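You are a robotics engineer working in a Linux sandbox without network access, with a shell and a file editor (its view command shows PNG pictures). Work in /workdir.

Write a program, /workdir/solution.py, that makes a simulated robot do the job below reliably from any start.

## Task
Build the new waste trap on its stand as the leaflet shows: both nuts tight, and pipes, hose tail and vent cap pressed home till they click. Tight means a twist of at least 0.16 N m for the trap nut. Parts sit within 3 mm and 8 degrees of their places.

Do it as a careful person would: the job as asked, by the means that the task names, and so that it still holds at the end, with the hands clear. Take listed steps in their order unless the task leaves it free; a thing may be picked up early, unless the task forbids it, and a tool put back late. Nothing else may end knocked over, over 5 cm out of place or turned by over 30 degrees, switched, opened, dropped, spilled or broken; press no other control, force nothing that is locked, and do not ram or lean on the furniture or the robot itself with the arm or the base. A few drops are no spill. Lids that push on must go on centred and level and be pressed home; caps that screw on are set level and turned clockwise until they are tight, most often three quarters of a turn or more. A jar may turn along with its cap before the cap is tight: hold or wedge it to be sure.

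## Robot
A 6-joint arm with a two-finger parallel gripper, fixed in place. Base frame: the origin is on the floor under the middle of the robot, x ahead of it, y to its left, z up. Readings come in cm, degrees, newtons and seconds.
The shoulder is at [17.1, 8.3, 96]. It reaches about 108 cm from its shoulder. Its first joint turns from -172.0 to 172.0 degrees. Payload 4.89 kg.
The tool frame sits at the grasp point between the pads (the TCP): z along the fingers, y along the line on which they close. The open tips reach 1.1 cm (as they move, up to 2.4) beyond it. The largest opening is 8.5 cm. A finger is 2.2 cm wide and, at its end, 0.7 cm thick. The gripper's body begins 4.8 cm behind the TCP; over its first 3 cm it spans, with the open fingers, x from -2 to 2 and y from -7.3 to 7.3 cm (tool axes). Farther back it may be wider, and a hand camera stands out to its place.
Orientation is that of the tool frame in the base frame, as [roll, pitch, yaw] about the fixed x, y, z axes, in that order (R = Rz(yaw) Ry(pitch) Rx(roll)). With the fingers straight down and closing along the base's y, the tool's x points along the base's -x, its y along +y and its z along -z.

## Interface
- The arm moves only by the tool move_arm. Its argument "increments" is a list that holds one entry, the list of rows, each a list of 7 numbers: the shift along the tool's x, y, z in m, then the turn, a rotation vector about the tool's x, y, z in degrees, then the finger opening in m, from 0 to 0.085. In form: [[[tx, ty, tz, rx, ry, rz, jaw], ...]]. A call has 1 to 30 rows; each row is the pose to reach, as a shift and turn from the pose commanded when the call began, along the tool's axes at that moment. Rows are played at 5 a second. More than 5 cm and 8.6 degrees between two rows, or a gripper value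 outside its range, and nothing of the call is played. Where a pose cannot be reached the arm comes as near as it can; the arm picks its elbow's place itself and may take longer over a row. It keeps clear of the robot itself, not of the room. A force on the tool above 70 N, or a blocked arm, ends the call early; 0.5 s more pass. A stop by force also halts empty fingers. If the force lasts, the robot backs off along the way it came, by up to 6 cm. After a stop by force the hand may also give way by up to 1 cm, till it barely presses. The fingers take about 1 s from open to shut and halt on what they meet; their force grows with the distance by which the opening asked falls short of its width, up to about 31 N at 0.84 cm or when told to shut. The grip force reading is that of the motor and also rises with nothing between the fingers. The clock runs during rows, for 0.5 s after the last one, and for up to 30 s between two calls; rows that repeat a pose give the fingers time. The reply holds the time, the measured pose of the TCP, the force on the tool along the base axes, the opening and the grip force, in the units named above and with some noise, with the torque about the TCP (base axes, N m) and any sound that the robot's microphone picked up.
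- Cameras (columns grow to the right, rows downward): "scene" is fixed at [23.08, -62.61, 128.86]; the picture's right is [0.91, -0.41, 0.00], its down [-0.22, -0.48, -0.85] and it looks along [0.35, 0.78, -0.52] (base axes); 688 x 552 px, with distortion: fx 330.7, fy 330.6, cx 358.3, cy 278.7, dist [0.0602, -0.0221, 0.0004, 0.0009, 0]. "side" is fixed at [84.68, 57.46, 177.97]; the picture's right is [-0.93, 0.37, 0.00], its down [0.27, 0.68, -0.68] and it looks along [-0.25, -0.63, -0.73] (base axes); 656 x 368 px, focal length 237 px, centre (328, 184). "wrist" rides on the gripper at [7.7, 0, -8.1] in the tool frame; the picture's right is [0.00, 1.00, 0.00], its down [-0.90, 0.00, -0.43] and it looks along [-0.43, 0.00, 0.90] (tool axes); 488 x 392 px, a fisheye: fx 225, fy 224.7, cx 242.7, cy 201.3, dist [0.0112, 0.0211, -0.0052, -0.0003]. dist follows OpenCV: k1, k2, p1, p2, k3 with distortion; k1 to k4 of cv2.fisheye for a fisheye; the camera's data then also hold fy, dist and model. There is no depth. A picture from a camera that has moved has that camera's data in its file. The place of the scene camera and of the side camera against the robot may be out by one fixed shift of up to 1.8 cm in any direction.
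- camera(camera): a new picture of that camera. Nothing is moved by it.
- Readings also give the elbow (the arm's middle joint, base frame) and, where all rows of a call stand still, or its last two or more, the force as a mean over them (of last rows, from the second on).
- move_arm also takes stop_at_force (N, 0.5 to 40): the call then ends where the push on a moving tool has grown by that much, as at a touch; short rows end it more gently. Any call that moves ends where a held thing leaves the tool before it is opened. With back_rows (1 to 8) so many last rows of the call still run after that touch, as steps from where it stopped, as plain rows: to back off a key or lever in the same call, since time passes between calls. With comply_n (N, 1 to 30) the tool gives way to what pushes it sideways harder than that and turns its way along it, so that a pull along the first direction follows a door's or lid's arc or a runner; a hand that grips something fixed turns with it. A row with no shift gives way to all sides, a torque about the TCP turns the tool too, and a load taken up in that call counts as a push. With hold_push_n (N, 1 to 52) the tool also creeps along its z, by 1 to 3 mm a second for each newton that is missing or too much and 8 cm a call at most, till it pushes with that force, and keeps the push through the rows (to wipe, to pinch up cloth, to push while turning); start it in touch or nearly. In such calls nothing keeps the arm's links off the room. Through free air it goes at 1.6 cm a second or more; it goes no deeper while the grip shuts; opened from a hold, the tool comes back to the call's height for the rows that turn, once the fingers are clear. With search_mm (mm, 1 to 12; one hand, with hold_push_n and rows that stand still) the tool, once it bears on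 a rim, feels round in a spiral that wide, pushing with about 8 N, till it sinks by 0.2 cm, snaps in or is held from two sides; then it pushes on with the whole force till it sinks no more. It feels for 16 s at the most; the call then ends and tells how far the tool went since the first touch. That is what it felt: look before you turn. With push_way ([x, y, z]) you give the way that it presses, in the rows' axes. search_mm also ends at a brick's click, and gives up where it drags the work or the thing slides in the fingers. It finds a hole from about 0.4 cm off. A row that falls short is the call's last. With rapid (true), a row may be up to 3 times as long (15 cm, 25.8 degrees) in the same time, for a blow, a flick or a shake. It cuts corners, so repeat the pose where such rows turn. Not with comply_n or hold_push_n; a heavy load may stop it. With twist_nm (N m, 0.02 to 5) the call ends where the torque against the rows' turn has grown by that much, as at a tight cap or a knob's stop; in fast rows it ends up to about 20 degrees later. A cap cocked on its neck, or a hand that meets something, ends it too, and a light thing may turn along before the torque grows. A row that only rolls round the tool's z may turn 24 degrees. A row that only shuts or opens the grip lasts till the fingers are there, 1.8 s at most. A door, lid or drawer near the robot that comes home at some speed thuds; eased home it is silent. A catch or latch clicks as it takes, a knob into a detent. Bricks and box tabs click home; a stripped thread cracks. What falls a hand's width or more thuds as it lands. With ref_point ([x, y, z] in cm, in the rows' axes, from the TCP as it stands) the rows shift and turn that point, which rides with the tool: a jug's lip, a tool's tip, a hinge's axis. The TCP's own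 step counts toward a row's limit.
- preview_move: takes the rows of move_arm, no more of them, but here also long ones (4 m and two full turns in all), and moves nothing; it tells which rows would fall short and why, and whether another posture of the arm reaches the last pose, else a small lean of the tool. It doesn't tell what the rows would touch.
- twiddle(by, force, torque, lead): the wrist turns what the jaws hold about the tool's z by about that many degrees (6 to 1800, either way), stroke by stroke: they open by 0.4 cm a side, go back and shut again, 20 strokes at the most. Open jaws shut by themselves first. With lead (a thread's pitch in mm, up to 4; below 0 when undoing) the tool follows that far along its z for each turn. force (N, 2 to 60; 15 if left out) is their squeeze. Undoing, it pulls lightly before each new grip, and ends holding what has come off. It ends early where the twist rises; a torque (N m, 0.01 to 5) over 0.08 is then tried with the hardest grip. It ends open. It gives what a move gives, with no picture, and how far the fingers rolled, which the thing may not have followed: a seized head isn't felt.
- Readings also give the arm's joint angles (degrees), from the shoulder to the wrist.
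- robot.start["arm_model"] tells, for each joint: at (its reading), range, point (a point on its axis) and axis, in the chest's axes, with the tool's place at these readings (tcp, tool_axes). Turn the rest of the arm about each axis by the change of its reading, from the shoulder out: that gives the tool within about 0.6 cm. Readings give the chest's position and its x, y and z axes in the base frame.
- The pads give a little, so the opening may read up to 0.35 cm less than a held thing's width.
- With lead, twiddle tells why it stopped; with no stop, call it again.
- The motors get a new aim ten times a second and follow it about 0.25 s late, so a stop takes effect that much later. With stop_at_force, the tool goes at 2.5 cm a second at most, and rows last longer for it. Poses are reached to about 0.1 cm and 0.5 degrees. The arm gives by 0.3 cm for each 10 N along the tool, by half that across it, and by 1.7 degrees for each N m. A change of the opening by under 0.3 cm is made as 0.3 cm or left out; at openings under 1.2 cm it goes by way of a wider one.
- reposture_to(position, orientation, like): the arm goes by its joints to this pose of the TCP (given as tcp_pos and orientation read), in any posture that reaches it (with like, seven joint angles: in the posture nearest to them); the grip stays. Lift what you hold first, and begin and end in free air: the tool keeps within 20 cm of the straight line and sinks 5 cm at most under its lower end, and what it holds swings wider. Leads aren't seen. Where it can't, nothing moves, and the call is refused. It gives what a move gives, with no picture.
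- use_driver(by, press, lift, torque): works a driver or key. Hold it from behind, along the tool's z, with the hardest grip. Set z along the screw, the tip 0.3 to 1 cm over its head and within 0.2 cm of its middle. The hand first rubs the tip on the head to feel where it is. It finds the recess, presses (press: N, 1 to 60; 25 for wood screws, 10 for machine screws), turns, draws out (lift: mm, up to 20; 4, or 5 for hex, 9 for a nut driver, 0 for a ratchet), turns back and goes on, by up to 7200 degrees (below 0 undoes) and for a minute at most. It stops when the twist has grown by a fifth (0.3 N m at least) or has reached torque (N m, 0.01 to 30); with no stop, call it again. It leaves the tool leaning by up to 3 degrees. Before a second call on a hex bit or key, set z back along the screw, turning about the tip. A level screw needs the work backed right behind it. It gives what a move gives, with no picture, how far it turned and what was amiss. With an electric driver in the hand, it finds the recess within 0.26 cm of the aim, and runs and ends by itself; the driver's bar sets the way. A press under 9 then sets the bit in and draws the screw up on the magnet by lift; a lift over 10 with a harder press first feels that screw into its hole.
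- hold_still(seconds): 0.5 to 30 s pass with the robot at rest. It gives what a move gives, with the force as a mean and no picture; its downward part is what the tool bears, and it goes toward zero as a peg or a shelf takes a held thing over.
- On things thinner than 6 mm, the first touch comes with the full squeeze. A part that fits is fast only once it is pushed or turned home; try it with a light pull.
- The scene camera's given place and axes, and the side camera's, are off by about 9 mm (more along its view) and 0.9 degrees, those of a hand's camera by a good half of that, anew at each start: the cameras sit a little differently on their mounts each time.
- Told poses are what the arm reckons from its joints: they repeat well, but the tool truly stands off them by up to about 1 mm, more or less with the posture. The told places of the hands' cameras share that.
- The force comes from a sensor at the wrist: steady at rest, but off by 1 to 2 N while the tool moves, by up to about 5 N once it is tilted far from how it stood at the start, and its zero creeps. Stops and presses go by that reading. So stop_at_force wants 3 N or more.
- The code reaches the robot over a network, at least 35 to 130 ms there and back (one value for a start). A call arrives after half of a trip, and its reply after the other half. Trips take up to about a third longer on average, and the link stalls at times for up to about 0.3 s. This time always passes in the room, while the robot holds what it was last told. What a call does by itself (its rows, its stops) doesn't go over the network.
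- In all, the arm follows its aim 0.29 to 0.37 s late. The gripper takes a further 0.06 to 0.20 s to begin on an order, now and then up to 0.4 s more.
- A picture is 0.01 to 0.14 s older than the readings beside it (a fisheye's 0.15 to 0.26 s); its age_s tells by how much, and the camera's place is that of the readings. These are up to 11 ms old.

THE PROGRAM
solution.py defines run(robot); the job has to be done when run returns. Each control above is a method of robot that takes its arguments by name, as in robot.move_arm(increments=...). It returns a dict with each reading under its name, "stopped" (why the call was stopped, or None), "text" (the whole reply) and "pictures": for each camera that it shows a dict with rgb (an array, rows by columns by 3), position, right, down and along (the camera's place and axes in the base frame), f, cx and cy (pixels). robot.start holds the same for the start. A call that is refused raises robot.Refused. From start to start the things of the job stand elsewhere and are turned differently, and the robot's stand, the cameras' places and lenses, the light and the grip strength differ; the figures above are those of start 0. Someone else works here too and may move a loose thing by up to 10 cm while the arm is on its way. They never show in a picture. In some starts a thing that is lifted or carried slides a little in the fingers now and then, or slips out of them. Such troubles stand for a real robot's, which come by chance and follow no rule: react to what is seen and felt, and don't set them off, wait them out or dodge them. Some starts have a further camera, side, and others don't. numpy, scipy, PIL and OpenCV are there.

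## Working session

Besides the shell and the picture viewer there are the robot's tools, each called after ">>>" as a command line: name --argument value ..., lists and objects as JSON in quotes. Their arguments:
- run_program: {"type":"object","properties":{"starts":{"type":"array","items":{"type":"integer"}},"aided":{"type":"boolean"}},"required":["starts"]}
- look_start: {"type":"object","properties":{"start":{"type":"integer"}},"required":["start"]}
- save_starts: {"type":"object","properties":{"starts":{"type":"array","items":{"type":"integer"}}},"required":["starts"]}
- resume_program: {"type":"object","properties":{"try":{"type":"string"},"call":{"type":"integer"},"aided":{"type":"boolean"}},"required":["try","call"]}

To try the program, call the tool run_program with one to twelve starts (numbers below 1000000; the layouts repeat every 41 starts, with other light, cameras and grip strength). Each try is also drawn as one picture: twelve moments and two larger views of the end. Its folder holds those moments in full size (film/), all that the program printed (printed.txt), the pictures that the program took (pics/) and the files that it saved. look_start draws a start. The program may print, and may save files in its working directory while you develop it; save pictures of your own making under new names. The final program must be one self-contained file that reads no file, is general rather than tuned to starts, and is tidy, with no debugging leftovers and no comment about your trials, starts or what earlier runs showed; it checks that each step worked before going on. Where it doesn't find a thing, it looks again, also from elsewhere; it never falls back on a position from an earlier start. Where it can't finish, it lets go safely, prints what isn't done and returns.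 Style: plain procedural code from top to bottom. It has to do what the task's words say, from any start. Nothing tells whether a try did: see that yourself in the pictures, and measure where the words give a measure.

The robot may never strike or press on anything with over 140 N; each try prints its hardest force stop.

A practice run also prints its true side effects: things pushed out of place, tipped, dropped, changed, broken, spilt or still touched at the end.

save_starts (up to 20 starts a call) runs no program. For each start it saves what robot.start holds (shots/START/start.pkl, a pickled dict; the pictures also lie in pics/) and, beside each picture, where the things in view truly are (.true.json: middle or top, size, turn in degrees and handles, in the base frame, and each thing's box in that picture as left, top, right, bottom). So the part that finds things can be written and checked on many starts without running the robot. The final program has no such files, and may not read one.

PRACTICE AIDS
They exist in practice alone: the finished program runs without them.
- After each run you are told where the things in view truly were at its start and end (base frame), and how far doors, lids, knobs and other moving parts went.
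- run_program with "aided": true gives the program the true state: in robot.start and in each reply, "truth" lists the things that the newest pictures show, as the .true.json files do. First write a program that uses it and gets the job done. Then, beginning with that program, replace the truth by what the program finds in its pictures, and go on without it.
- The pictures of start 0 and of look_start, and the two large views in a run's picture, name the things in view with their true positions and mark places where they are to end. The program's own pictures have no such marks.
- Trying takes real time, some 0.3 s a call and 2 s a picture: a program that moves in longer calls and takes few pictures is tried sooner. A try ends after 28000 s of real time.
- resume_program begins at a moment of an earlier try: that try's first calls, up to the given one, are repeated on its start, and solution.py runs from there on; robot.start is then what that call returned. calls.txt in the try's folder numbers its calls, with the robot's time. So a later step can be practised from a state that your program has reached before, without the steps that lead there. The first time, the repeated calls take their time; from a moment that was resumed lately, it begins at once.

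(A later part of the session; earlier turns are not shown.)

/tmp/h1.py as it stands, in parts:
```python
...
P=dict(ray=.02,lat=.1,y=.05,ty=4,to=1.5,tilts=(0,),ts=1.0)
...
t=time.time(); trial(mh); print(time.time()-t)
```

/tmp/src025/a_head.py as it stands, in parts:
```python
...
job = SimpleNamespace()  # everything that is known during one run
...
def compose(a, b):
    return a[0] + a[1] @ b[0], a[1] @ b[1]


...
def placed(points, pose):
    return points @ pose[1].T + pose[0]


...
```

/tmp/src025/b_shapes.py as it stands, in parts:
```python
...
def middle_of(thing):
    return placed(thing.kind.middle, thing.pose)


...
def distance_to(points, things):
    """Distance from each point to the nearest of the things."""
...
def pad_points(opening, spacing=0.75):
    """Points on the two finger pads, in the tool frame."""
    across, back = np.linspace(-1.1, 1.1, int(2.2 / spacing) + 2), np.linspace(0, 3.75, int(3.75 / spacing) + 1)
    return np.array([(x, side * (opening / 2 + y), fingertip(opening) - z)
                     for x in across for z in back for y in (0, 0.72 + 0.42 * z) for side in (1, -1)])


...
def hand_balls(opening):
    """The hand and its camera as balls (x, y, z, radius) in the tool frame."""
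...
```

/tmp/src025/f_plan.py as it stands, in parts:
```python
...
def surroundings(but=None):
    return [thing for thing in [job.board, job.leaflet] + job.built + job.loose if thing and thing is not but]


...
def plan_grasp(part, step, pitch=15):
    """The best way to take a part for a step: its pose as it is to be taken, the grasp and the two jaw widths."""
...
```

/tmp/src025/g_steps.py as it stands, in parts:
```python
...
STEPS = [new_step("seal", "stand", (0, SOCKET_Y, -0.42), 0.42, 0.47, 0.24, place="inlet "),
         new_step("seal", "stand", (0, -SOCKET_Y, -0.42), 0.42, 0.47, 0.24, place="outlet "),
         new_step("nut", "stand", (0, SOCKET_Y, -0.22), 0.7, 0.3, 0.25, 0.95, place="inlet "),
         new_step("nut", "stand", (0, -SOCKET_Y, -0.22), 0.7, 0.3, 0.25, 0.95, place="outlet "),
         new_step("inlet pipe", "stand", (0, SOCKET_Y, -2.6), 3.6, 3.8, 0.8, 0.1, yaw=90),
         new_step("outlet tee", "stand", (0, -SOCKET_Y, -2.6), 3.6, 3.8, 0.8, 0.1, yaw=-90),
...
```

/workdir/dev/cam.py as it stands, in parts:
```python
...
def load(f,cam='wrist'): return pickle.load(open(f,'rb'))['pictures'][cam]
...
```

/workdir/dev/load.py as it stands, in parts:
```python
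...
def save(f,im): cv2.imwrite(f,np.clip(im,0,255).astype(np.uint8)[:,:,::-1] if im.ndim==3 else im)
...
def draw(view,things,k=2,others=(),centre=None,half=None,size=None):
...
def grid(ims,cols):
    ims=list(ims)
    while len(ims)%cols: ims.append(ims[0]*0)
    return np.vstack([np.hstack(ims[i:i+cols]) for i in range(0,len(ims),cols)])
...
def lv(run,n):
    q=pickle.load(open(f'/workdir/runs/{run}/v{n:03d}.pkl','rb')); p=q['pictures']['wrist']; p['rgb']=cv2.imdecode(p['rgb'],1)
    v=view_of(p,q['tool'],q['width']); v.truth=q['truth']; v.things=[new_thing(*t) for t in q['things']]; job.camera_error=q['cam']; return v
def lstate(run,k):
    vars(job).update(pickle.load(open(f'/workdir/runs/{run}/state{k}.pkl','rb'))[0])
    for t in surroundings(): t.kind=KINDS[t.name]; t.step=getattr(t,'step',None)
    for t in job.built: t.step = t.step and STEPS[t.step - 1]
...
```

```bash
cd /workdir && cat src/g_steps.py src/h_look.py
```

```text
# ---------------------------------------------------------------- the steps of the leaflet

def built(name):
    return next(thing for thing in job.built if thing.name == name)


def riders_of(base):
    """A part of the trap with all that is built onto it."""
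    return [base] + [rider for part in job.built[1:] if part.step.base == base.name for rider in riders_of(part)]


def seat_of(step):
    """Where the part of a step stands when it has been set down."""
    return placed(step.seat, built(step.base).pose), turn(Z * (heading(job.stand.pose[1][:, 0]) + step.yaw))


def new_step(name, base, seat, mouth, pads_above, drop, sinks=0.0, yaw=0, place=""):
    """seat is the part's place in the frame of its base; it first meets something at the height mouth over that,
    may be let go at the height drop and sinks further as it is screwed or pressed home.
    The pads must keep above the height pads_above on the part."""
    def goals(part, grasp):
        origin, rot = seat_of(step)
        if part.kind.rolls:
            return [((by != 0) * (0.4 + abs(by) / 300), (origin, turn(Z * by) @ rot)) for by in range(-120, 121, 20)]
        return [(0, (origin, turn(Z * by) @ rot)) for by in range(0, 360, 15)]

    step = SimpleNamespace(name=name, base=base, seat=np.array(seat), mouth=mouth, pads_above=pads_above, drop=drop,
                           sinks=sinks, yaw=yaw, goals=goals, title=place + name)
    return step


STEPS = [new_step("seal", "stand", (0, SOCKET_Y, -0.42), 0.42, 0.47, 0.24, place="inlet "),
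         new_step("seal", "stand", (0, -SOCKET_Y, -0.42), 0.42, 0.47, 0.24, place="outlet "),
         new_step("nut", "stand", (0, SOCKET_Y, -0.22), 0.7, 0.3, 0.25, 0.95, place="inlet "),
         new_step("nut", "stand", (0, -SOCKET_Y, -0.22), 0.7, 0.3, 0.25, 0.95, place="outlet "),
         new_step("inlet pipe", "stand", (0, SOCKET_Y, -2.6), 3.6, 3.8, 0.8, 0.1, yaw=90),
         new_step("outlet tee", "stand", (0, -SOCKET_Y, -2.6), 3.6, 3.8, 0.8, 0.1, yaw=-90),
         new_step("check valve", "inlet pipe", (RISER_X, 0, 6.42), 1.5, 1.0, 0.7),
         new_step("vent float", "outlet tee", (0, 0, 9.2), 1.4, 1.0, 0.6),
         new_step("hose tail", "inlet pipe", (RISER_X, 0, 6.92), 2.2, 0.1, 0.5, 0.1),
         new_step("vent cap", "outlet tee", (0, 0, 9.3), 2.3, 0.1, 0.55, 0.13),
         new_step("gasket", "inlet pipe", (0, 0, 8.6), 0, 0.22, 0.25),
         new_step("bowl", "inlet pipe", (0, 0, 7.22), 2.18, 0.5, 0.55),
         new_step("strainer", "bowl", (0, 0, 2.42), 2.2, 2.3, 0.55)]


def steps_left():
    return [step for step in STEPS if not any(part.step is step for part in job.built)]


def names_left(known=()):
    """The names of the parts that are neither built in nor among the known ones."""
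    names = [step.name for step in steps_left()]
    for part in known:
        if part.name in names:
            names.remove(part.name)
    return names


def stranded_parts():
    """The far-off parts that the arm could not take across the trap as it will stand when their turn comes."""
    now, stranded = (job.built, job.loose), []
    for step in steps_left():
        part = next((part for part in job.loose if part.name == step.name), None)
        if part and np.linalg.norm((middle_of(part) - job.arm.base)[:2]) > 85 and not plan_grasp(part, step):
            stranded.append(part)
        job.built, job.loose = job.built + [new_thing(step.name, seat_of(step))], without(job.loose, part)
    job.built, job.loose = now
    return stranded


# ---------------------------------------------------------------- moving about and looking

def go(pose, step=4.5, rest=1):
    """Moves straight to a tool pose and makes sure that it got there."""
    if not reachable(pose):
        raise Trouble("a pose is out of reach")
    for _ in range(3):
        reply = move(pose, step, rest=rest)
        if reply["stopped"] and not came_free(reply):
            raise Trouble("the hand met something on its way")
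        if alike(job.pose, pose, 0.5, 3):
            return
    raise Trouble("the hand did not get where it should")


def travel(goal):
    """Goes to a tool pose by a way that is clear, and comes to rest there."""
    load = placed(job.held.kind.points[::5], job.hold) if job.held else np.zeros((0, 3))
    route = find_route(job.pose, goal, max(job.width, job.jaw), surroundings(but=job.held), load)
    if route is None:
        raise Trouble("there is no clear way")
    for pose in route[:-1]:
        if min(np.linalg.norm(pose[0] - end[0]) + np.abs(pose[1] - end[1]).max() for end in (job.pose, goal)) > 0.1:
            go(pose, rest=0)
    go(goal, rest=3)


def view_from(pose):
    travel(pose)
    if job.jaw < 8.5:
        set_jaw(8.5, 3)
    return take_view()


def look_at(spot, count=2, but=None):
    views = [view_from(pose) for pose in viewpoints(spot, count, but)]
    if not views:
        raise Trouble("there is no place to look from")
    return views


SURVEY = [(0, -28, 0, 0, 12), (4, -28, 80, 0, 0), (4, 0, 80, 15, 0), (3, 0, 140, 0, 0), (4, 28, 80, 0, 0),
          (0, 28, 0, 0, 12), (4, 28, -80, 0, 0), (4, 0, -80, -15, 0), (4, -28, -80, 0, 0), (1, 0, 0, 0, -18)]


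def survey_poses(extra_spin=0):
    """Tool poses from which the pictures cover the whole board; SURVEY gives x and y on it, the spin and the lean."""
    poses = []
    for x, y, spin, *lean in SURVEY:
        target = placed(np.array([x, y, 0]), job.board.pose)
        rots = [turn(np.cross(outward(target), Z) * out + [*lean, 0]) @ turn(Z * (spin + extra_spin)) @ DOWN
                for out in range(0, 45, 5)]
        options = [(target - rot @ (unit([-0.33, 0, 0.94]) * distance + CAMERA), rot)
                   for distance in (29, 34, 39) for rot in rots]
        poses += itertools.islice(itertools.compress(options, clearance(options, 8.5, surroundings()) > 3), 1)
    return poses


def forget_colours(views):
    for view in views:
        view.hand = view.signs = None


def learn_the_bench():
    """Finds the board, the stand, the leaflet and the parts, and with them how the camera really sits on the hand."""
    overview, height = [view_of(job.robot.start["pictures"]["wrist"], job.pose, job.width)], job.pose[0][2]
    for x, y in ((52, 15), (60, -25), (55, 45), (70, 5)):
        go((np.array([x, y, height]), DOWN), rest=3)
        overview.append(take_view())
        job.board = find_board(overview)
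        if job.board:
            break
    else:
        raise Trouble("the work board is not in sight")
    board, views = ([job.board], (5, 5, 2, 1e-3, 1e-3, 5)), []
    fit([([job.board], (3, 3, 1e-4, 1e-3, 1e-3, 3))], overview, (10, 7, 5))
    for extra_spin in (0, 25):
        views += [view_from(pose) for pose in survey_poses(extra_spin)]
        fit([board], views, (20, 14, 10, 7, 5, 4, 3), with_camera=True)
        forget_colours(views)
        job.stand = find_stand(views)
        if job.stand:
            break
    else:
        raise Trouble("the stand is not in sight")
    bodies, job.built = [board, ([job.stand], (1, 1, 1, 1e-3, 1e-3, 5))], [job.stand]
    fit(bodies, views, (10, 7, 5, 4, 3, 2), with_camera=True)
    job.leaflet = find_leaflet(views)
    close = look_at(job.stand.pose[0], 4)
    fit(bodies, views + close, (3, 2, 1.5, 1.5, 1.5), with_camera=True)
    job.board.pose[0][2], job.stand_spot = job.stand.pose[0][2] - STAND_HEIGHT, job.stand.pose[0]
    forget_colours(views)
    job.loose = find_parts(names_left(), views, surroundings(), placed(X * 4, job.board.pose), 23, 47)
    if not names_left(job.loose):
        for view in views:
            view.signs = {colour: sign * ~covered(view, surroundings()) for colour, sign in colour_signs(view).items()}
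        job.bare_bench = views
    dlog("bench", job.camera_error[0], rotvec_of(job.camera_error[1]), job.board.pose[0], job.stand.pose[0], agreement(job.stand, close), job.leaflet and job.leaflet.pose[0]) #D
    for part in job.loose: dpart("found", part) #D


def review(views, target):
    """Brings what is known of the loose parts around the target up to date."""
    centre, sure = middle_of(target), []
    for part in [part for part in job.loose if np.linalg.norm(middle_of(part) - centre) < 14]:
        others = surroundings(but=part)
        share, seen, _ = agreement(part, views, others)
        if part is target or (seen > 40 and share < 0.5):
            better = resettle(part, views, others)
            dpart("review", better) #D
            if rating(better) < 0.655:
                job.loose = without(job.loose, part)
                continue
            part.pose = better.pose
        sure.append(part)
    if not any(part is target for part in sure):
        for part in find_parts(names_left(sure), views, surroundings(), centre, 14, 14):
            part = resettle(part, views, surroundings())
            dpart("refound", part) #D
            twins = [twin for twin in job.loose if twin.name == part.name]
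            if len(twins) < names_left().count(part.name) and rating(part) > 0.655:
                job.loose.append(part)
            elif rating(part) > 0.77:
                twin = min(twins, key=lambda twin: any(twin is other for other in sure))
                job.loose = without(job.loose, twin) + [part]


def search_bench(name, near, ruled_out):
    """Looks over the bench again for the parts that are missing, first near where one was last known."""
    views = []
    poses = survey_poses(job.searches * 25 % 75 - 25)
    job.searches += 1
    for pose in sorted(poses, key=lambda pose: np.linalg.norm(placed(Z * 20, pose) - near)):
        views.append(view_from(pose))
        if len(views) in (4, len(poses)):
            for part in list(job.loose):
                share, seen, _ = agreement(part, views, surroundings(but=part))
                if seen > 40 and share < 0.35:
                    job.loose = without(job.loose, part)
            centre = placed(X * 10, job.board.pose)
            found = find_parts(names_left(job.loose), views, surroundings() + ruled_out, centre, 29, 58)
            job.loose += [part for part in found if viewpoints(middle_of(part), 1)]
            for part in job.loose: dpart("search", part) #D
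            if name not in names_left(job.loose):
                return


def search_trap(name):
    """Looks whether a part has come to rest on top of what is built."""
    views, others, guesses = look_at(job.stand.pose[0] + Z * 4, 3), surroundings(), []
    shape, turns, heights = KINDS[name], rest_shapes(name, False)[0], np.arange(18, -1, -0.25)
    spots = placed(flat_grid(0 * X, 2.4, 12, 1.2).reshape(-1, 3), job.stand.pose)
    for spot, rot in itertools.product(spots, turns[::1 + len(turns) // 7]):
        points = placed(shape.points[::1 + len(shape.points) // 80] - shape.middle, (spot, rot))
        touching = distance_to(points + Z * heights[:, None, None], job.built).min(1) < 0.15
        if touching.any():
            part = new_thing(name, (spot + Z * heights[touching.argmax()] - rot @ shape.middle, rot))
            guesses.append(settle(part, views, others))
    core = skin(shape.solid, 0.5, 0.13)
    guesses = [part for part in guesses if distance_to(placed(core, part.pose), others).min() > -0.08]
    for part in sorted(guesses, key=lambda part: -part.merit)[:3]: dpart("on trap", part) #D
    job.loose += sorted([part for part in guesses if rating(part) > 0.77], key=lambda part: -part.merit)[:1]


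def locate(name, near):
    """A loose part of that name, the nearest to a spot, with close pictures that bear it out."""
    searches, ruled_out = 0, []
    over_trap = np.linalg.norm((near - job.stand.pose[0])[:2]) < 14
    for _ in range(8):
        parts = [part for part in job.loose if part.name == name]
        if not parts or (searches < 2 and name in names_left(job.loose)):
            searches += 1
            if searches == (1 if over_trap else 2):
                search_trap(name)
            else:
                search_bench(name, near, ruled_out)
            continue
        part = min(parts, key=lambda part: np.linalg.norm(middle_of(part) - near))
        spot = middle_of(part)
        views = look_at(spot, 2, part)
        review(views, part)
        for other in job.loose:
            if other.name == name and np.linalg.norm(middle_of(other) - spot) < 2.5:
                return other, views
        ruled_out += [part] * (searches > 0)
    raise Trouble(f"no {name} can be found")


def share_built(views):
    """How much of the outline of what is built so far the pictures bear out."""
    shares, counts, _ = np.array([agreement(thing, views, surroundings(but=thing)) for thing in job.built]).T
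    dlog("built", shares @ counts / max(counts.sum(), 1), counts.sum(), job.stand.pose[0], heading(job.stand.pose[1][:, 0])) #D
    return (shares @ counts + 40) / (counts.sum() + 40)


def carry(things, pose):
    """Moves the things as one, so that the first of them gets the pose."""
    change = compose(pose, invert(things[0].pose))
    for thing in things:
        thing.pose = compose(change, thing.pose)


def follow_stand(views):
    """Fits all that is built so far to the pictures. If it has been moved, its heading is measured anew too."""
    fit([(job.built, (0.5, 0.5, 1e-4, 1e-3, 1e-3, 1e-3))], views, reaches_for(job.stand, views, 0.5), job.loose)
    if share_built(views) < 0.45:
        views = views + [view_from(pose) for pose in survey_poses()[2::3]]
        stand = find_stand(views)
        if stand is None:
            raise Trouble("the stand is not where it was")
        carry(job.built, stand.pose)
    elif np.linalg.norm(job.stand.pose[0] - job.stand_spot) < 0.22:
        return
    views, firm = views + look_at(job.stand.pose[0], 3), copies_of(job.built[:5])
    fit([(firm, (1, 1, 1e-4, 1e-3, 1e-3, 4))], views, (10, 6, 4, 3, 2, 1.5), job.built[5:] + job.loose)
    carry(job.built, firm[0].pose)
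    job.stand_spot = job.stand.pose[0]
    dlog("STAND MOVED", job.stand.pose[0], heading(job.stand.pose[1][:, 0])) #D


def check_built():
    """Looks at what is built so far; a part that lies open on top and is no longer there counts as loose again."""
    views = look_at(job.stand.pose[0] + Z * 4 * (len(job.built) > 5), 3)
    follow_stand(views)
    for index, part in reversed(list(enumerate(job.built))):
        on_top = all(np.linalg.norm((later.pose[0] - part.pose[0])[:2]) > 1 for later in job.built[index + 1:])
        if on_top and part.step and not part.step.sinks:
            found = match(new_thing(part.name, part.pose), views, surroundings(but=part), (0.1, 0.1, 0.1, 2, 2, 2), 0.2)
            dpart("check", found) #D
            if found.seen > 25 and found.share < 0.4:
                job.built, job.loose, part.step = without(job.built, part), job.loose + [part], None
```

```bash
cd /workdir && cat src/j_job.py; cat dev/load.py; cat /tmp/t3.py
```

```text
# ---------------------------------------------------------------- turning, pressing and checking

def spun(pose, angle, part):
    """The pose turned about the upright axis of a part."""
    return nudged(pose, [0, 0, 0, 0, 0, np.radians(angle)], part.pose[0])


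def from_above(part, point, opening, sweep=0.0):
    """A tool pose with the fingertips at a point of the part, free to go round the part's axis by sweep."""
    tips, own, options = placed(np.array(point), part.pose), riders_of(part), []
    for lean, spin in itertools.product((0, 6, 12) if sweep == 0 else (0,), range(0, 360, 10)):
        rot = turn(np.cross(outward(tips), Z) * lean) @ turn(Z * spin) @ DOWN
        tool = tips - rot[:, 2] * fingertip(opening), rot
        poses = [spun(tool, by, part) for by in np.linspace(0, sweep, 5 if sweep else 1)]
        gap = clearance(poses + [backed(tool, 5), backed(poses[-1], 5)], opening, without(surroundings(), *own)).min()
        free = gap > 0 and abs(posture(poses[-1]).roll - posture(tool).roll + sweep) < 90
        if free and clearance([tool], opening, own)[0] > 0:
            beside = abs(rot[:, 1] @ part.pose[1][:, 0]) * bool(part.kind.rolls)
            options.append((strain(tool, gap) + lean / 6 + beside + np.abs(rot - job.pose[1]).max() / 8, tool))
    if not options:
        raise Trouble(f"the {part.name} cannot be reached from above")
    return min(options, key=lambda option: option[0])[1]


def inspect(part, step):
    """Looks at a part that has been let go. Tells whether it sits in its seat, sunk in or not."""
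    views = look_at(placed(part.kind.middle * [1, 1, 1.6], part.pose), 2 + bool(part.kind.rolls), part)
    follow_stand(views)
    others, seat, depths = surroundings(but=part), seat_of(step)[0], np.arange(0, step.sinks + 0.01, 0.45)
    best = best_of([new_thing(part.name, (seat - Z * depth, part.pose[1])) for depth in depths],
                   functools.partial(match, leeway=(0.2, 0.2, 0.2, 3, 3, 6), span=0.4), views, others)
    if best.share < 0.6:
        other = best_of(jostled(best, 0.6, 15), match, views, others)
        best = other if other.merit > 1.2 * best.merit + 4 else best
    part.pose, tilt = best.pose, angle_between(best.pose[1][:, 2], Z)
    off = placed(Z * part.kind.middle[2], part.pose) - seat - Z * part.kind.middle[2]
    dpart("inspect", best); dlog("  off", off, tilt) #D
    return best.share > 0.42 and np.linalg.norm(off[:2]) < 0.25 and -step.sinks - 0.33 < off[2] < 0.3 and tilt < 6.5


def roll_by(angle, **options):
    """Turns the hand about its own axis, clockwise as it looks; returns the reply and how far it turned."""
    before, step = posture(job.pose).roll, 10 if options else 22
    turns = np.linspace(0, angle, int(np.ceil(abs(angle) / step)) + 1)[1:]
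    reply = play([[0, 0, 0, 0, 0, by] for by in turns], **options)
    return reply, posture(job.pose).roll - before


def screw_down(nut, step):
    """Turns a nut clockwise, stroke by stroke, until it is tight."""
    width, stroke, nut.pose = nut.kind.grips[0][2], 300, (nut.pose[0], np.eye(3))
    tool, job.jaw = from_above(nut, Z * 0.7, width + 1, -stroke), width + 1
    travel(backed(tool, 5))
    close_in(tool, width + 1)
    travel_left, sunk = step.sinks - (seat_of(step)[0][2] - nut.pose[0][2]), 0
    for count in range(7):
        grip("nut", width)
        reply, turned = roll_by(stroke, hold_push_n=4 if count < 4 else 8, twist_nm=0.24)
        twist, sunk = abs(play([[0] * 6] * 2)["wrist_torque"][2]), tool[0][2] - job.pose[0][2]
        tight = reply["stopped"] and twist > 0.19
        if tight and sunk < travel_left - 0.45:
            tight, turned = False, turned + roll_by(-max(turned, 1))[1]
        twist -= abs(set_jaw(width + 1)["wrist_torque"][2])
        job.threaded |= sunk > 0.2
        dlog("stroke", turned, twist, job.pose[0] - tool[0]) #D
        if tight and twist > 0.19:
            return go(backed(job.pose, 5), 1.5)
        if turned > 5:
            roll_by(-turned)
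        go(shifted(tool, -Z * np.clip(sunk, 0, travel_left)))
    raise Trouble("a nut does not get tight")


# The inlet pipe carries the hose tail far out on its branch, so it has to be turned more exactly.
YAW_WITHIN = {"inlet pipe": 1.0, "outlet tee": 2.2}


def yaw_error(pipe, step):
    return wrap(heading(seat_of(step)[1][:, 0]) - heading(pipe.pose[1][:, 0]))


def measure_turn(pipe, step):
    """Looks how far a pipe has to be turned in its socket for its branch to point the right way."""
    group, fits = riders_of(pipe), []
    views, others = look_at(placed(pipe.kind.middle * [1, 1, 1.6], pipe.pose), 3, pipe), without(surroundings(), *group)
    for by in (0, 8, -8, 16, -16, 24, -24, 32, -32):
        copies = copies_of(group)
        carry(copies, spun(pipe.pose, by, pipe))
        fit([(copies, (0.1, 0.1, 0.1, 1, 1, 6))], views, reaches_for(pipe, views, 0.5), others,
            frame=(pipe.pose[0], np.eye(3)))
        merit = sum(agreement(copy, views, others + without(copies, copy))[2] for copy in copies)
        fits.append((merit, wrap(heading(copies[0].pose[1][:, 0]) - heading(pipe.pose[1][:, 0]))))
    carry(group, spun(pipe.pose, max(fits)[1], pipe))
    dlog("turn", pipe.name, "m %.0f" % max(fits)[0], "yaw error", yaw_error(pipe, step), dtruth(pipe)) #D
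    return yaw_error(pipe, step)


def handle_of(pipe):
    """Where the fingertips hold a pipe to turn it, and the width there."""
    riders = [part.name for part in riders_of(pipe)]
    if pipe.name == "inlet pipe":
        return ((RISER_X, 0, 8), 2.86) if "bowl" in riders else ((0, 0, 7.3), 5.2)
    return ((0, 0, 7.6), 4.2) if "vent cap" in riders else ((0, 0, 9.3), 2.8)


def turn_pipe(pipe, step, within):
    """Turns a pipe in its socket until its branch points the right way. Tells whether it had to be turned."""
    point, width = handle_of(pipe)
    for attempt in range(5):
        error = measure_turn(pipe, step)
        if abs(error) < within + 0.25 * attempt:
            return attempt > 0
        tool, job.jaw = from_above(pipe, point, width + 1.2, error), width + 1.2
        travel(backed(tool, 5))
        close_in(tool, width + 1.2)
        grip(pipe.name, width)
        before = job.pose
        follow([spun(before, by, pipe) for by in np.linspace(0, error, int(abs(error) / 8) + 2)[1:]], 2, twist_nm=0.8)
        carry(riders_of(pipe), spun(pipe.pose, rotvec_of(job.pose[1] @ before[1].T)[2], pipe))
        release(width + 1.2)
    raise Trouble(f"the {pipe.name} does not turn the right way")


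# Where the fingertips press on a part: the jaw's opening and the height on the part.
PRESS_ON = {"inlet pipe": (3.5, 8.6), "outlet tee": (3.3, 9.1), "hose tail": (0, 5.0), "vent cap": (0, 3.1),
            "gasket": (3.5, 0.8), "bowl": (5.8, 4.6)}
CLICKING = ("inlet pipe", "outlet tee", "hose tail", "vent cap")


def joints_built():
    return [part for part in job.built if part.name in CLICKING]


def press(part, clicks):
    """Presses a part down with the fingertips, harder and harder, until so many joints have clicked."""
    opening, height = PRESS_ON[part.name]
    tool, job.jaw = from_above(part, Z * (height + 0.5), opening), opening
    travel(backed(tool, 4))
    go(shifted(tool, Z * 0.3), 1)
    idle = job.force[2]
    lower(1.6)
    dlog("touch", job.pose[0] - tool[0]) #D
    for force in (18, 26, 34, 42):
        if job.clicks < clicks:
            push_down(idle + force, 6)
    if opening:
        push_down(idle + 2, 4)
        set_jaw(opening + 1.2)
    go(backed(tool, 4), 1)


def check_joints():
    """Makes sure that the pipes point the right way and that whatever has come undone is pressed home again."""
    joints = joints_built()
    for _ in range(4):
        follow_stand(look_at(job.stand.pose[0] + Z * 2))
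        turned = [turn_pipe(pipe, pipe.step, 1.7 * YAW_WITHIN[pipe.name]) for pipe in joints if pipe.kind.rolls]
        if not any(turned) and job.clicks >= len(joints):
            job.in_doubt = False
            return
        for part in joints:
            if job.clicks < len(joints):
                stack = {"inlet pipe": ("gasket", "bowl"), "outlet tee": ("vent cap",)}.get(part.name, ())
                press([top for top in job.built if top is part or top.name in stack][-1], len(joints))
    raise Trouble("a joint does not stay home")


def confirm(part, step):
    """Makes sure that a part is in its seat. One that has taken its thread or has clicked must be."""
    fast = job.threaded or job.clicks > len(joints_built())
    if not inspect(part, step) and not fast:
        job.seated = None
        raise Trouble(f"the {part.name} does not sit in its place")


def finish(part, step):
    """Screws down or presses home a part that sits in its seat, as it needs."""
    if part.name == "nut":
        screw_down(part, step)
    if part.kind.rolls:
        turn_pipe(part, step, YAW_WITHIN[part.name])
    if part.name in CLICKING and job.clicks <= len(joints_built()):
        snaps = job.snaps
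        press(part, len(joints_built()) + 1)
        if job.snaps == snaps:
            raise Trouble(f"the {part.name} has not clicked")
    if step.sinks:
        confirm(part, step)
    if part.kind.rolls:
        job.in_doubt |= abs(yaw_error(part, step)) > 1.7 * YAW_WITHIN[part.name]
    elif part.name != "gasket":
        part.pose = shifted(seat_of(step), -Z * step.sinks)


# ---------------------------------------------------------------- the job

def fit_part(step):
    """Does one step of the leaflet, or what is left of it."""
    if job.seated is None:
        for part in stranded_parts() if step.name == "inlet pipe" else ():
            move_away(part.name, middle_of(part))
        fetch(step)
        insert(step)
        job.seated = job.handled
    part = job.seated
    confirm(part, step)
    finish(part, step)
    part.step, job.seated, job.handled, job.misses, job.threaded = step, None, None, [], False
    job.loose, job.built = without(job.loose, part), job.built + [part]
    job.in_doubt |= not steps_left()


def back_off():
    """Gets the hand out of whatever it was doing and puts down what it holds."""
    if not job.held and job.jaw < job.width - 0.2:
        set_jaw(job.width + 0.8, 3)
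    ways = [shifted(job.pose, Z * 5), backed(job.pose, 5)]
    gaps = clearance(ways, job.width, surroundings(but=job.held))
    if gaps.max() > -9:
        move(ways[int(gaps[0] == -9 if job.held else gaps[1] > min(gaps[0], 0.5))], 1)
    if job.held:
        set_aside()


def recover(thorough):
    """After trouble: finds the part that was last handled and checks what is built.
    If thorough, a part that lies amiss on the stand is taken off first."""
    back_off()
    part = job.handled
    if part and job.seated is None and any(part is other for other in job.loose):
        review(look_at(middle_of(part), 3, part), part)
        if thorough and any(part is other for other in job.loose) and middle_of(part)[2] > job.stand.pose[0][2] - 1:
            move_away(part.name, middle_of(part))
    check_built()


def build():
    troubles, troubled = 0, False
    while steps_left() or job.in_doubt:
        try:
            if troubled:
                recover(troubles > 1)
            troubled = False
            if job.in_doubt and job.seated is None:
                check_joints()
            if steps_left():
                dstep(steps_left()[0]) #D
                fit_part(steps_left()[0])
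                troubles = 0
        except (Trouble, job.robot.Refused) as trouble:
            print(f"Trying again: {trouble}.")
            dlog("TROUBLE", trouble) #D
            troubles, troubled = troubles + 1, True
            job.troubles += 1
            if troubles > 11 or job.troubles > 50 or job.searches > 12:
                raise Trouble("too many tries have failed") from trouble


def withdraw():
    """Lets go of whatever is held and lifts the hand clear of the work."""
    try:
        back_off()
    except (Trouble, job.robot.Refused):
        if job.held:
            lower(30)
            release(job.widths[1])
    travel(perch(shifted(job.pose, -outward(job.pose[0]) * 12), BENCH_HEIGHT + 36, True))


def run(robot):
    vars(job).update(robot=robot, board=None, leaflet=None, built=[], loose=[], held=None, handled=None, seated=None,
                     misses=[], threaded=False, clicks=0, snaps=0, in_doubt=False, searches=0, troubles=0, jaw=8.5,
                     camera_error=(np.zeros(3), np.eye(3)), tints=[(-0.39, -0.03), (0.22, -0.42)], bare_bench=[])
    if dresume(robot): return #D
    measure_arm(robot.start)
    note(robot.start)
    try:
        learn_the_bench()
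        build()
        print("The trap is built.")
    except (Trouble, robot.Refused) as trouble:
        undone = ", ".join(step.title for step in steps_left()) or "a joint is not home"
        print(f"Stopped: {trouble}. Not done: {undone}.")
    try:
        withdraw()
    except (Trouble, robot.Refused) as trouble:
        print(f"The hand stays where it is: {trouble}.")
import glob,pickle,sys,time
for _f in sorted(glob.glob('/workdir/src/*.py')): exec(compile(open(_f).read(),_f,'exec'))
exec(open('/workdir/dev/tail.py').read()); D.quiet=True
measure_arm(pickle.load(open('/workdir/shots/0/start.pkl','rb')))
np.set_printoptions(precision=2,suppress=True,linewidth=160)
def save(f,im): cv2.imwrite(f,np.clip(im,0,255).astype(np.uint8)[:,:,::-1] if im.ndim==3 else im)
def rpose(r): return np.array(r['tcp_pos'],float),Rotation.from_euler('xyz',r['orientation'],degrees=True).as_matrix()
def loadview(f):
    q=pickle.load(open(f,'rb')); p=q['pictures']['wrist']
    if 'reading' in q and 'tcp_pos' in q['reading']: v=view_of(p,rpose(q['reading']),q['reading']['grip_width'])
    else:
        v=view_of(p,None,8.5); v.tool=compose(v.told,invert((np.array([7.7,0,-8.1]),np.array([[0,1,0],[-.9,0,-.43],[-.43,0,.9]]).T)))
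    v.truth=q.get('truth'); return v
def thing(name,pose): return SimpleNamespace(name=name,kind=KINDS.get(name),pose=pose)
def draw(view,things,k=2,others=(),centre=None,half=None,size=None):
    im=np.clip(view.rgb,0,255).astype(np.uint8)
    if centre is not None:
        c=project(view,np.array(centre)); k=size/(2*half*225/np.linalg.norm(camera_of(view)[0]-centre)); M=np.array([[k,0,size/2-k*c[0]],[0,k,size/2-k*c[1]]]); sh=(size,size)
    else: M=np.array([[k,0,(k-1)/2],[0,k,(k-1)/2]]); sh=(int(im.shape[1]*k),int(im.shape[0]*k))
    im=cv2.warpAffine(im,M,sh,flags=cv2.INTER_CUBIC)
    for t in things:
        P,a,o=expected_edges(t,view,solid_of(x for x in list(things)+list(others) if x is not t and x.name!='board'))
        if len(P):
            for q,s in zip(project(view,P)@M[:,:2].T+M[:,2],o): cv2.circle(im,(int(q[0]*16),int(q[1]*16)),14,(255,0,255) if s else (0,90,255),-1,cv2.LINE_AA,4)
    return im
def grid(ims,cols):
    ims=list(ims)
    while len(ims)%cols: ims.append(ims[0]*0)
    return np.vstack([np.hstack(ims[i:i+cols]) for i in range(0,len(ims),cols)])
SURVEYS=(1,2,4,7,12,13,24,26,28,31,37,40)
TRUE={'seal':'red seal','nut':'trap nut','inlet pipe':'inlet pipe','outlet tee':'outlet tee','check valve':'blue check valve','vent float':'yellow vent float','hose tail':'hose tail','vent cap':'vent cap','gasket':'waste gasket','bowl':'waste bowl','strainer':'basket strainer','stand':'trap bend stand','board':'teal work board','leaflet':'waste trap leaflet'}
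def survey_views(s): return [loadview(f'/workdir/runs/010_start{s}/v_{k}.pkl') for k in range(10)]
def truths(vs):
    out={}
    for v in vs:
        for t in v.truth: out[(t['name'],)+((round(t['centre'][1]/3),) if t['name'] in('red seal','trap nut') else ())]=t
    return list(out.values())
PARTS=['seal','seal','nut','nut','inlet pipe','outlet tee','check valve','vent float','hose tail','vent cap','gasket','bowl','strainer']
def setup(s):
    cal=pickle.load(open('/tmp/cal.pkl','rb')); vs=survey_views(s); job.camera_error=cal[s][0]
    job.board,job.stand=[new_thing(n,p) for n,p in zip(('board','stand'),cal[s][1:])]; job.board.pose[0][2]=job.stand.pose[0][2]-STAND_HEIGHT; job.leaflet=find_leaflet(vs); return vs
def err(p,T):
    m=middle_of(p); t=min((t for t in T if t['name']==TRUE[p.name]),key=lambda t:np.linalg.norm(m-t['centre']))
    tilt=angle_between(p.pose[1][:,2],Z); dt=tilt-t['tilt']
    if p.kind.even: dt=min(dt,180-tilt-t['tilt'],key=abs)
    return m-t['centre']+Z*.12,dt,t

def lv(run,n):
    q=pickle.load(open(f'/workdir/runs/{run}/v{n:03d}.pkl','rb')); p=q['pictures']['wrist']; p['rgb']=cv2.imdecode(p['rgb'],1)
    v=view_of(p,q['tool'],q['width']); v.truth=q['truth']; v.things=[new_thing(*t) for t in q['things']]; job.camera_error=q['cam']; return v
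def lstate(run,k):
    vars(job).update(pickle.load(open(f'/workdir/runs/{run}/state{k}.pkl','rb'))[0])
    for t in surroundings(): t.kind=KINDS[t.name]; t.step=getattr(t,'step',None)
    for t in job.built: t.step = t.step and STEPS[t.step - 1]
job.misses=[]; job.held=None; job.bare_bench=[]; job.tints=[(-0.39, -0.03), (0.22, -0.42)]
exec(open('/workdir/dev/load.py').read())
import os,re
for s in [int(a) for a in sys.argv[1:]]:
    st=pickle.load(open(f'shots/{s}/start.pkl','rb'))
    R=sorted(glob.glob(f'runs/0*_start{s}/state*.pkl'),key=lambda f:(-int(f[5:8]),int(re.search(r'state(\d+)',f).group(1))))
    if R: lstate(R[0].split('/')[1],int(re.search(r'state(\d+)',R[0]).group(1)))
    else:
        vs=setup(s); job.loose=list(pickle.load(open(f'/tmp/det{s}.pkl','rb'))[0]); job.built=[job.stand]
    measure_arm(st); job.pose=rpose(st); job.misses=[]; job.held=None
    line=f'{s} x{job.stand.pose[0][0]:.0f}'; t=time.time()
    for sp in STEPS:
        if sp.name=='inlet pipe':
            t0=time.time(); S=stranded_parts(); line+=' STRANDED '+str([(p.name,plan_grasp(p,ASIDE) is not None) for p in S])+' t%.0f'%(time.time()-t0)
        p=next((q for q in job.loose if q.name==sp.name),None); t0=time.time(); tag=sp.name.split()[-1][:4]
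        if p is None: line+=f' {tag} MISSING'; p=new_thing(sp.name,None)
        else:
          vp=viewpoints(middle_of(p),2,p); pl=plan_grasp(p,sp)
          if pl is None:
            line+=f'\n   {tag} NONE {middle_of(p)} r {np.linalg.norm((middle_of(p)-job.arm.base)[:2]):.0f} tilt {angle_between(p.pose[1][:,2],Z):.0f} aside {plan_grasp(p,ASIDE) is not None}\n'
          else:
            tool=compose(pl.pose,pl.grasp); g=compose(pl.goal,pl.grasp); load=placed(p.kind.points[::5],invert(pl.grasp))
            R=[find_route(a,b,8.5,surroundings()) for a,b in zip([job.pose]+vp,vp)]+[find_route(vp[-1],backed(tool,6),pl.widths[1],surroundings()),find_route(shifted(tool,Z*4),shifted(g,Z*(sp.mouth+4)),pl.widths[0],surroundings(p),load)]
            line+=f' {tag} {pl.cost:.1f} {angle_between(tool[1][:,2],-Z):.0f}/{angle_between(g[1][:,2],-Z):.0f}'+(f' w{pl.widths[0]}' if pl.widths[0]!=p.kind.grips[0][2] else '')+('' if all(R) and len(vp)==2 else f' ROUTE{[r is not None for r in R]}')+(f' T{time.time()-t0:.0f}' if time.time()-t0>6 else '')+' |'
            job.pose=backed(g,5)
        job.loose=[q for q in job.loose if q is not p]; p.pose=seat_of(sp); p.pose=shifted(p.pose,-Z*sp.sinks); p.step=sp; job.built.append(p)
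        if p.name=='nut':
            try: from_above(p,Z*.7,6.72,-300)
            except Trouble as e: line+=' NUT-ABOVE'
        if p.name in CLICKING:
            try: from_above(p,Z*(PRESS_ON[p.name][1]+.5),PRESS_ON[p.name][0])
            except Trouble as e: line+=' PRESS-ABOVE'
    for q in job.built:
        if q.kind.rolls:
            pt,w=handle_of(q)
            for e in (-15,15):
                try: from_above(q,pt,w+1.2,e)
                except Trouble: line+=' TURN-'+q.name
    for nm in ('bowl','vent cap','hose tail'):
        try: from_above(built(nm),Z*(PRESS_ON[nm][1]+.5),PRESS_ON[nm][0])
        except Trouble: line+=' REPRESS-'+nm
    print(line,'t %.0f'%(time.time()-t),flush=True)
```

```bash
cd /workdir && cat dev/tail.py && cat dev/tr.py && ls runs/025_start136 | head -60 && grep -n "=====" runs/025_start136/log.txt
```

```text
import pickle, time, os
np.set_printoptions(precision=2, suppress=True, linewidth=200)
D = SimpleNamespace(n=0, calls=0, truth=[], t=0, t0=time.time(), quiet=False)
TRUE={'seal':'red seal','nut':'trap nut','inlet pipe':'inlet pipe','outlet tee':'outlet tee','check valve':'blue check valve','vent float':'yellow vent float','hose tail':'hose tail','vent cap':'vent cap','gasket':'waste gasket','bowl':'waste bowl','strainer':'basket strainer','stand':'trap bend stand','board':'teal work board','leaflet':'waste trap leaflet'}
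def dfmt(v):
    if isinstance(v, (float, np.floating)): return '%.2f' % v
    if isinstance(v, tuple): return '(' + ' '.join(dfmt(x) for x in v) + ')'
    return str(v)
def dlog(*a):
    if not D.quiet:
        with open('log.txt', 'a') as f: f.write('%5.0f v%d ' % (D.t, D.n) + ' '.join(dfmt(x) for x in a) + '\n')
def dreply(r):
    D.calls += 1; D.t = r['time']
    extra = [l for l in r['text'].split('\n') if l.startswith('heard') or l.startswith('the tool went') or 'short' in l[:60]]
    if r.get('stopped') or extra: dlog('    >', str(r.get('stopped'))[:110], *[e[:150] for e in extra], job.pose[0], job.force)
def dview(r):
    if 'heard' in r['text']: dlog('    > camera', r['text'][-60:])
    D.calls += 1; D.n += 1; D.truth = r.get('truth') or []
    p = r['pictures']['wrist']
    pickle.dump(dict(pictures={'wrist': {**p, 'rgb': cv2.imencode('.png', p['rgb'])[1]}}, tool=job.pose, width=job.width, truth=D.truth, cam=job.camera_error,
                     things=[(t.name, t.pose) for t in surroundings()]), open('v%03d.pkl' % D.n, 'wb'))
def dtruth(part):
    m = middle_of(part); ts = [t for t in D.truth if t['name'] == TRUE[part.name]]
    if not ts: return ''
    t = min(ts, key=lambda t: np.linalg.norm(m - t['centre']))
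    return 'ERR %s tilt %s yaw %s' % (m - t['centre'], t['tilt'], t['yaw'])
def dpart(tag, p):
    dlog(tag, p.name, middle_of(p), 'tilt %.1f' % angle_between(p.pose[1][:, 2], Z), 'sh', getattr(p, 'share', -1), 'n', getattr(p, 'seen', -1), 'm %.0f' % getattr(p, 'merit', -1), dtruth(p))
def dheld(part, best):
    dlog('  held', (middle_of(best) - middle_of(part)) @ job.pose[1], rotvec_of(best.pose[1] @ part.pose[1].T) @ job.pose[1], 'sh', best.share, 'n', best.seen, dtruth(best))
def dplan(tag, pl):
    if pl is None: return dlog(tag, None)
    a, b = compose(pl.pose, pl.grasp), compose(pl.goal, pl.grasp)
    dlog(tag, pl.cost, 'lean %.0f/%.0f' % (angle_between(a[1][:, 2], -Z), angle_between(b[1][:, 2], -Z)), pl.widths, 'tcp', pl.grasp[0], 'cam el %.0f' % (90 - angle_between(pl.grasp[1] @ CAMERA, Z)))
def dstep(step):
    dlog('=====', step.title, 'call', D.calls - 1, 'real %.0f' % (time.time() - D.t0))
    for t in job.built: t.step = t.step and [s.title for s in STEPS].index(t.step.title) + 1
    pickle.dump(({k: v for k, v in vars(job).items() if k not in ('robot', 'bare_bench')}, D.n, D.calls), open('state%d.pkl' % (D.calls - 1), 'wb'))
    for t in job.built: t.step = t.step and STEPS[t.step - 1]
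def dresume(robot):
    if 'arm_model' in robot.start or not os.path.exists('/workdir/resume.pkl'): return False
    state, D.n, D.calls = pickle.load(open('/workdir/resume.pkl', 'rb')); vars(job).update(state); job.stand_spot = getattr(job, 'stand_spot', job.stand.pose[0])
    for t in surroundings(): t.kind = KINDS[t.name]
    for t in job.built: t.step = t.step and STEPS[t.step - 1]
    try: build()
    except Trouble as e: print('STOP', e)
    return True
import sys,re
# tr.py run [context] : troubles with context
run=sys.argv[1]; n=int(sys.argv[2]) if len(sys.argv)>2 else 4
L=open(f'/workdir/runs/{run}/log.txt').read().split('\n')
def sh(l):
    l=re.sub(r' +',' ',l); l=l.replace('stopped in row','row').replace('the force on the tool changed by as much as was asked; the commanded pose now lies on the r','FORCE').replace('the commanded pose is now the measured one','').replace('the tool went since the first touch:','went')
    return re.sub(r'(?<![\d])0\.','.',l)[:170]
L2=[]
for l in L:
    if not L2 or l!=L2[-1]: L2.append(l)
L=L2
if len(sys.argv)>3:
    a,b=int(sys.argv[2]),int(sys.argv[3])
    for l in L:
        if l and a<=int(l.split()[0])<=b and not (len(sys.argv)>4 and re.search(sys.argv[4],l)): print(sh(l))
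else:
    last=-1
    for i,l in enumerate(L):
        if 'TROUBLE' in l:
            for j in range(max(last+1,i-n),i+1): print(sh(L[j]))
            print(); last=i
calls.txt
film
film.png
log.txt
pics
printed.txt
solution.py
state144.pkl
state208.pkl
state31.pkl
state315.pkl
state382.pkl
state410.pkl
state438.pkl
state466.pkl
state494.pkl
state522.pkl
state550.pkl
state578.pkl
state58.pkl
state606.pkl
state634.pkl
state662.pkl
state690.pkl
state85.pkl
v001.pkl
v002.pkl
v003.pkl
v004.pkl
v005.pkl
v006.pkl
v007.pkl
v008.pkl
v009.pkl
v010.pkl
v011.pkl
v012.pkl
v013.pkl
v014.pkl
v015.pkl
v016.pkl
v017.pkl
v018.pkl
v019.pkl
v020.pkl
v021.pkl
v022.pkl
v023.pkl
v024.pkl
v025.pkl
v026.pkl
v027.pkl
v028.pkl
v029.pkl
v030.pkl
v031.pkl
v032.pkl
v033.pkl
v034.pkl
v035.pkl
15:   54 v15 ===== inlet seal call 31 real 103
35:  108 v24 ===== outlet seal call 58 real 184
55:  150 v33 ===== inlet nut call 85 real 254
88:  267 v44 ===== outlet nut call 144 real 553
123:  391 v55 ===== inlet pipe call 208 real 844
170:  607 v83 ===== outlet tee call 315 real 1215
203:  731 v102 ===== check valve call 382 real 1440
212:  782 v111 ===== check valve call 410 real 1510
221:  836 v120 ===== check valve call 438 real 1586
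230:  890 v129 ===== check valve call 466 real 1662
239:  943 v138 ===== check valve call 494 real 1738
248:  997 v147 ===== check valve call 522 real 1824
257: 1050 v156 ===== check valve call 550 real 1890
266: 1105 v165 ===== check valve call 578 real 1952
275: 1159 v174 ===== check valve call 606 real 2006
284: 1212 v183 ===== check valve call 634 real 2068
293: 1266 v192 ===== check valve call 662 real 2140
302: 1319 v201 ===== check valve call 690 real 2204
```

```bash
cd /workdir && python3 dev/tr.py 025_start136 731 790; cat > /tmp/a.py <<'E'
exec(open('/workdir/dev/load.py').read())
run='025_start136'
lstate(run,382)
p=next(q for q in job.loose if q.name=='check valve')
v=lv(run,105); p.pose=next(t for t in v.things if t.name=='check valve').pose
sp=STEPS[6]; job.misses=[]
pl=plan_grasp(p,sp); tool=compose(pl.pose,pl.grasp); print(tool, pl.widths, pl.cost, job.board.pose)
pts=placed(pad_points(pl.widths[1]),tool); print(pts[np.argsort(pts[:,2])[:6]], distance_to(pts,[job.board]).min())
hb=hand_balls(2.7); P=placed(hb[:,:3],tool); g=distance_to(P,surroundings(p))-hb[:,3]; i=np.argsort(g)[:5]; print(P[i],g[i])
print([ (t['name'],t['centre'],t.get('size')) for t in v.truth if 'board' in t['name'] or 'valve' in t['name']])
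save('/tmp/o.png',grid([draw(lv(run,n),[p,job.board],centre=middle_of(p),half=4,size=480) for n in (103,104,105,106)],2))
E
python3 /tmp/a.py
```

```text
 731 v102 built .74 631.00 [88.06 11.04 86.07] .03
 731 v102 inspect outlet tee [88.11 4.87 88.66] tilt .5 sh .85 n 307 m 73 ERR [ .01 -.03 .06] tilt 0 yaw -90.0
 731 v102 off [ .03 -.02 -.11] .45
 731 v102 ===== check valve call 382 real 1440
 739 v104 review check valve [66.37 13.99 74.58] tilt 90.0 sh .88 n 72 m 18 ERR [-.03 -.01 -.02] tilt 90 yaw 97.0
 739 v104 plan 1.66 lean 30/60 (1.20 2.70) tcp [-1.48 . 3.68] cam el 74
 742 v105 before grasp .98 36
 742 v105 final check valve [66.37 14. 74.58] tilt 90.0 sh .90 n 108 m 18 ERR [-.03 -. -.02] tilt 90 yaw 97.0
 746 v105 > row 10: FORCE [63.97 13.71 76.41] [-1.8 -1.9 2.8]
 746 v105 TROUBLE the fingers met something on their way in
 766 v108 review check valve [66.41 14. 74.58] tilt 90.0 sh .94 n 108 m 23 ERR [ .01 . -.02] tilt 90 yaw 97.0
 782 v111 built .77 1008.00 [88.05 11.07 86.07] .03
 782 v111 ===== check valve call 410 real 1510
(array([64.04, 13.72, 76.07]), array([[-0.86, -0.11,  0.5 ],
       [-0.1 ,  0.99,  0.06],
       [-0.5 ,  0.  , -0.87]])) (1.2, 2.7) 1.66278467675443 (array([82.6 , 11.07, 75.1 ]), array([[ 1., -0., -0.],
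       [ 0.,  1., -0.],
       [ 0.,  0.,  1.]]))
[[64.13 15.09 73.44]
 [64.43 12.41 73.44]
 [64.05 15.81 73.44]
 [64.52 11.69 73.44]
 [64.76 15.16 73.81]
 [65.07 12.48 73.81]] 0.15604038057757919
[[65.15 11.77 73.81]
 [65.31 15.95 74.18]
 [65.39 15.24 74.18]
 [65.7  12.55 74.18]
 [65.78 11.84 74.18]] [0.16 0.17 0.17 0.17 0.17]
[('blue check valve', [66.4, 14.0, 74.6], [1.2, 1.2, 2.7]), ('teal work board', [82.6, 11.0, 76.2], [84.0, 29.6, 4.5])]
```

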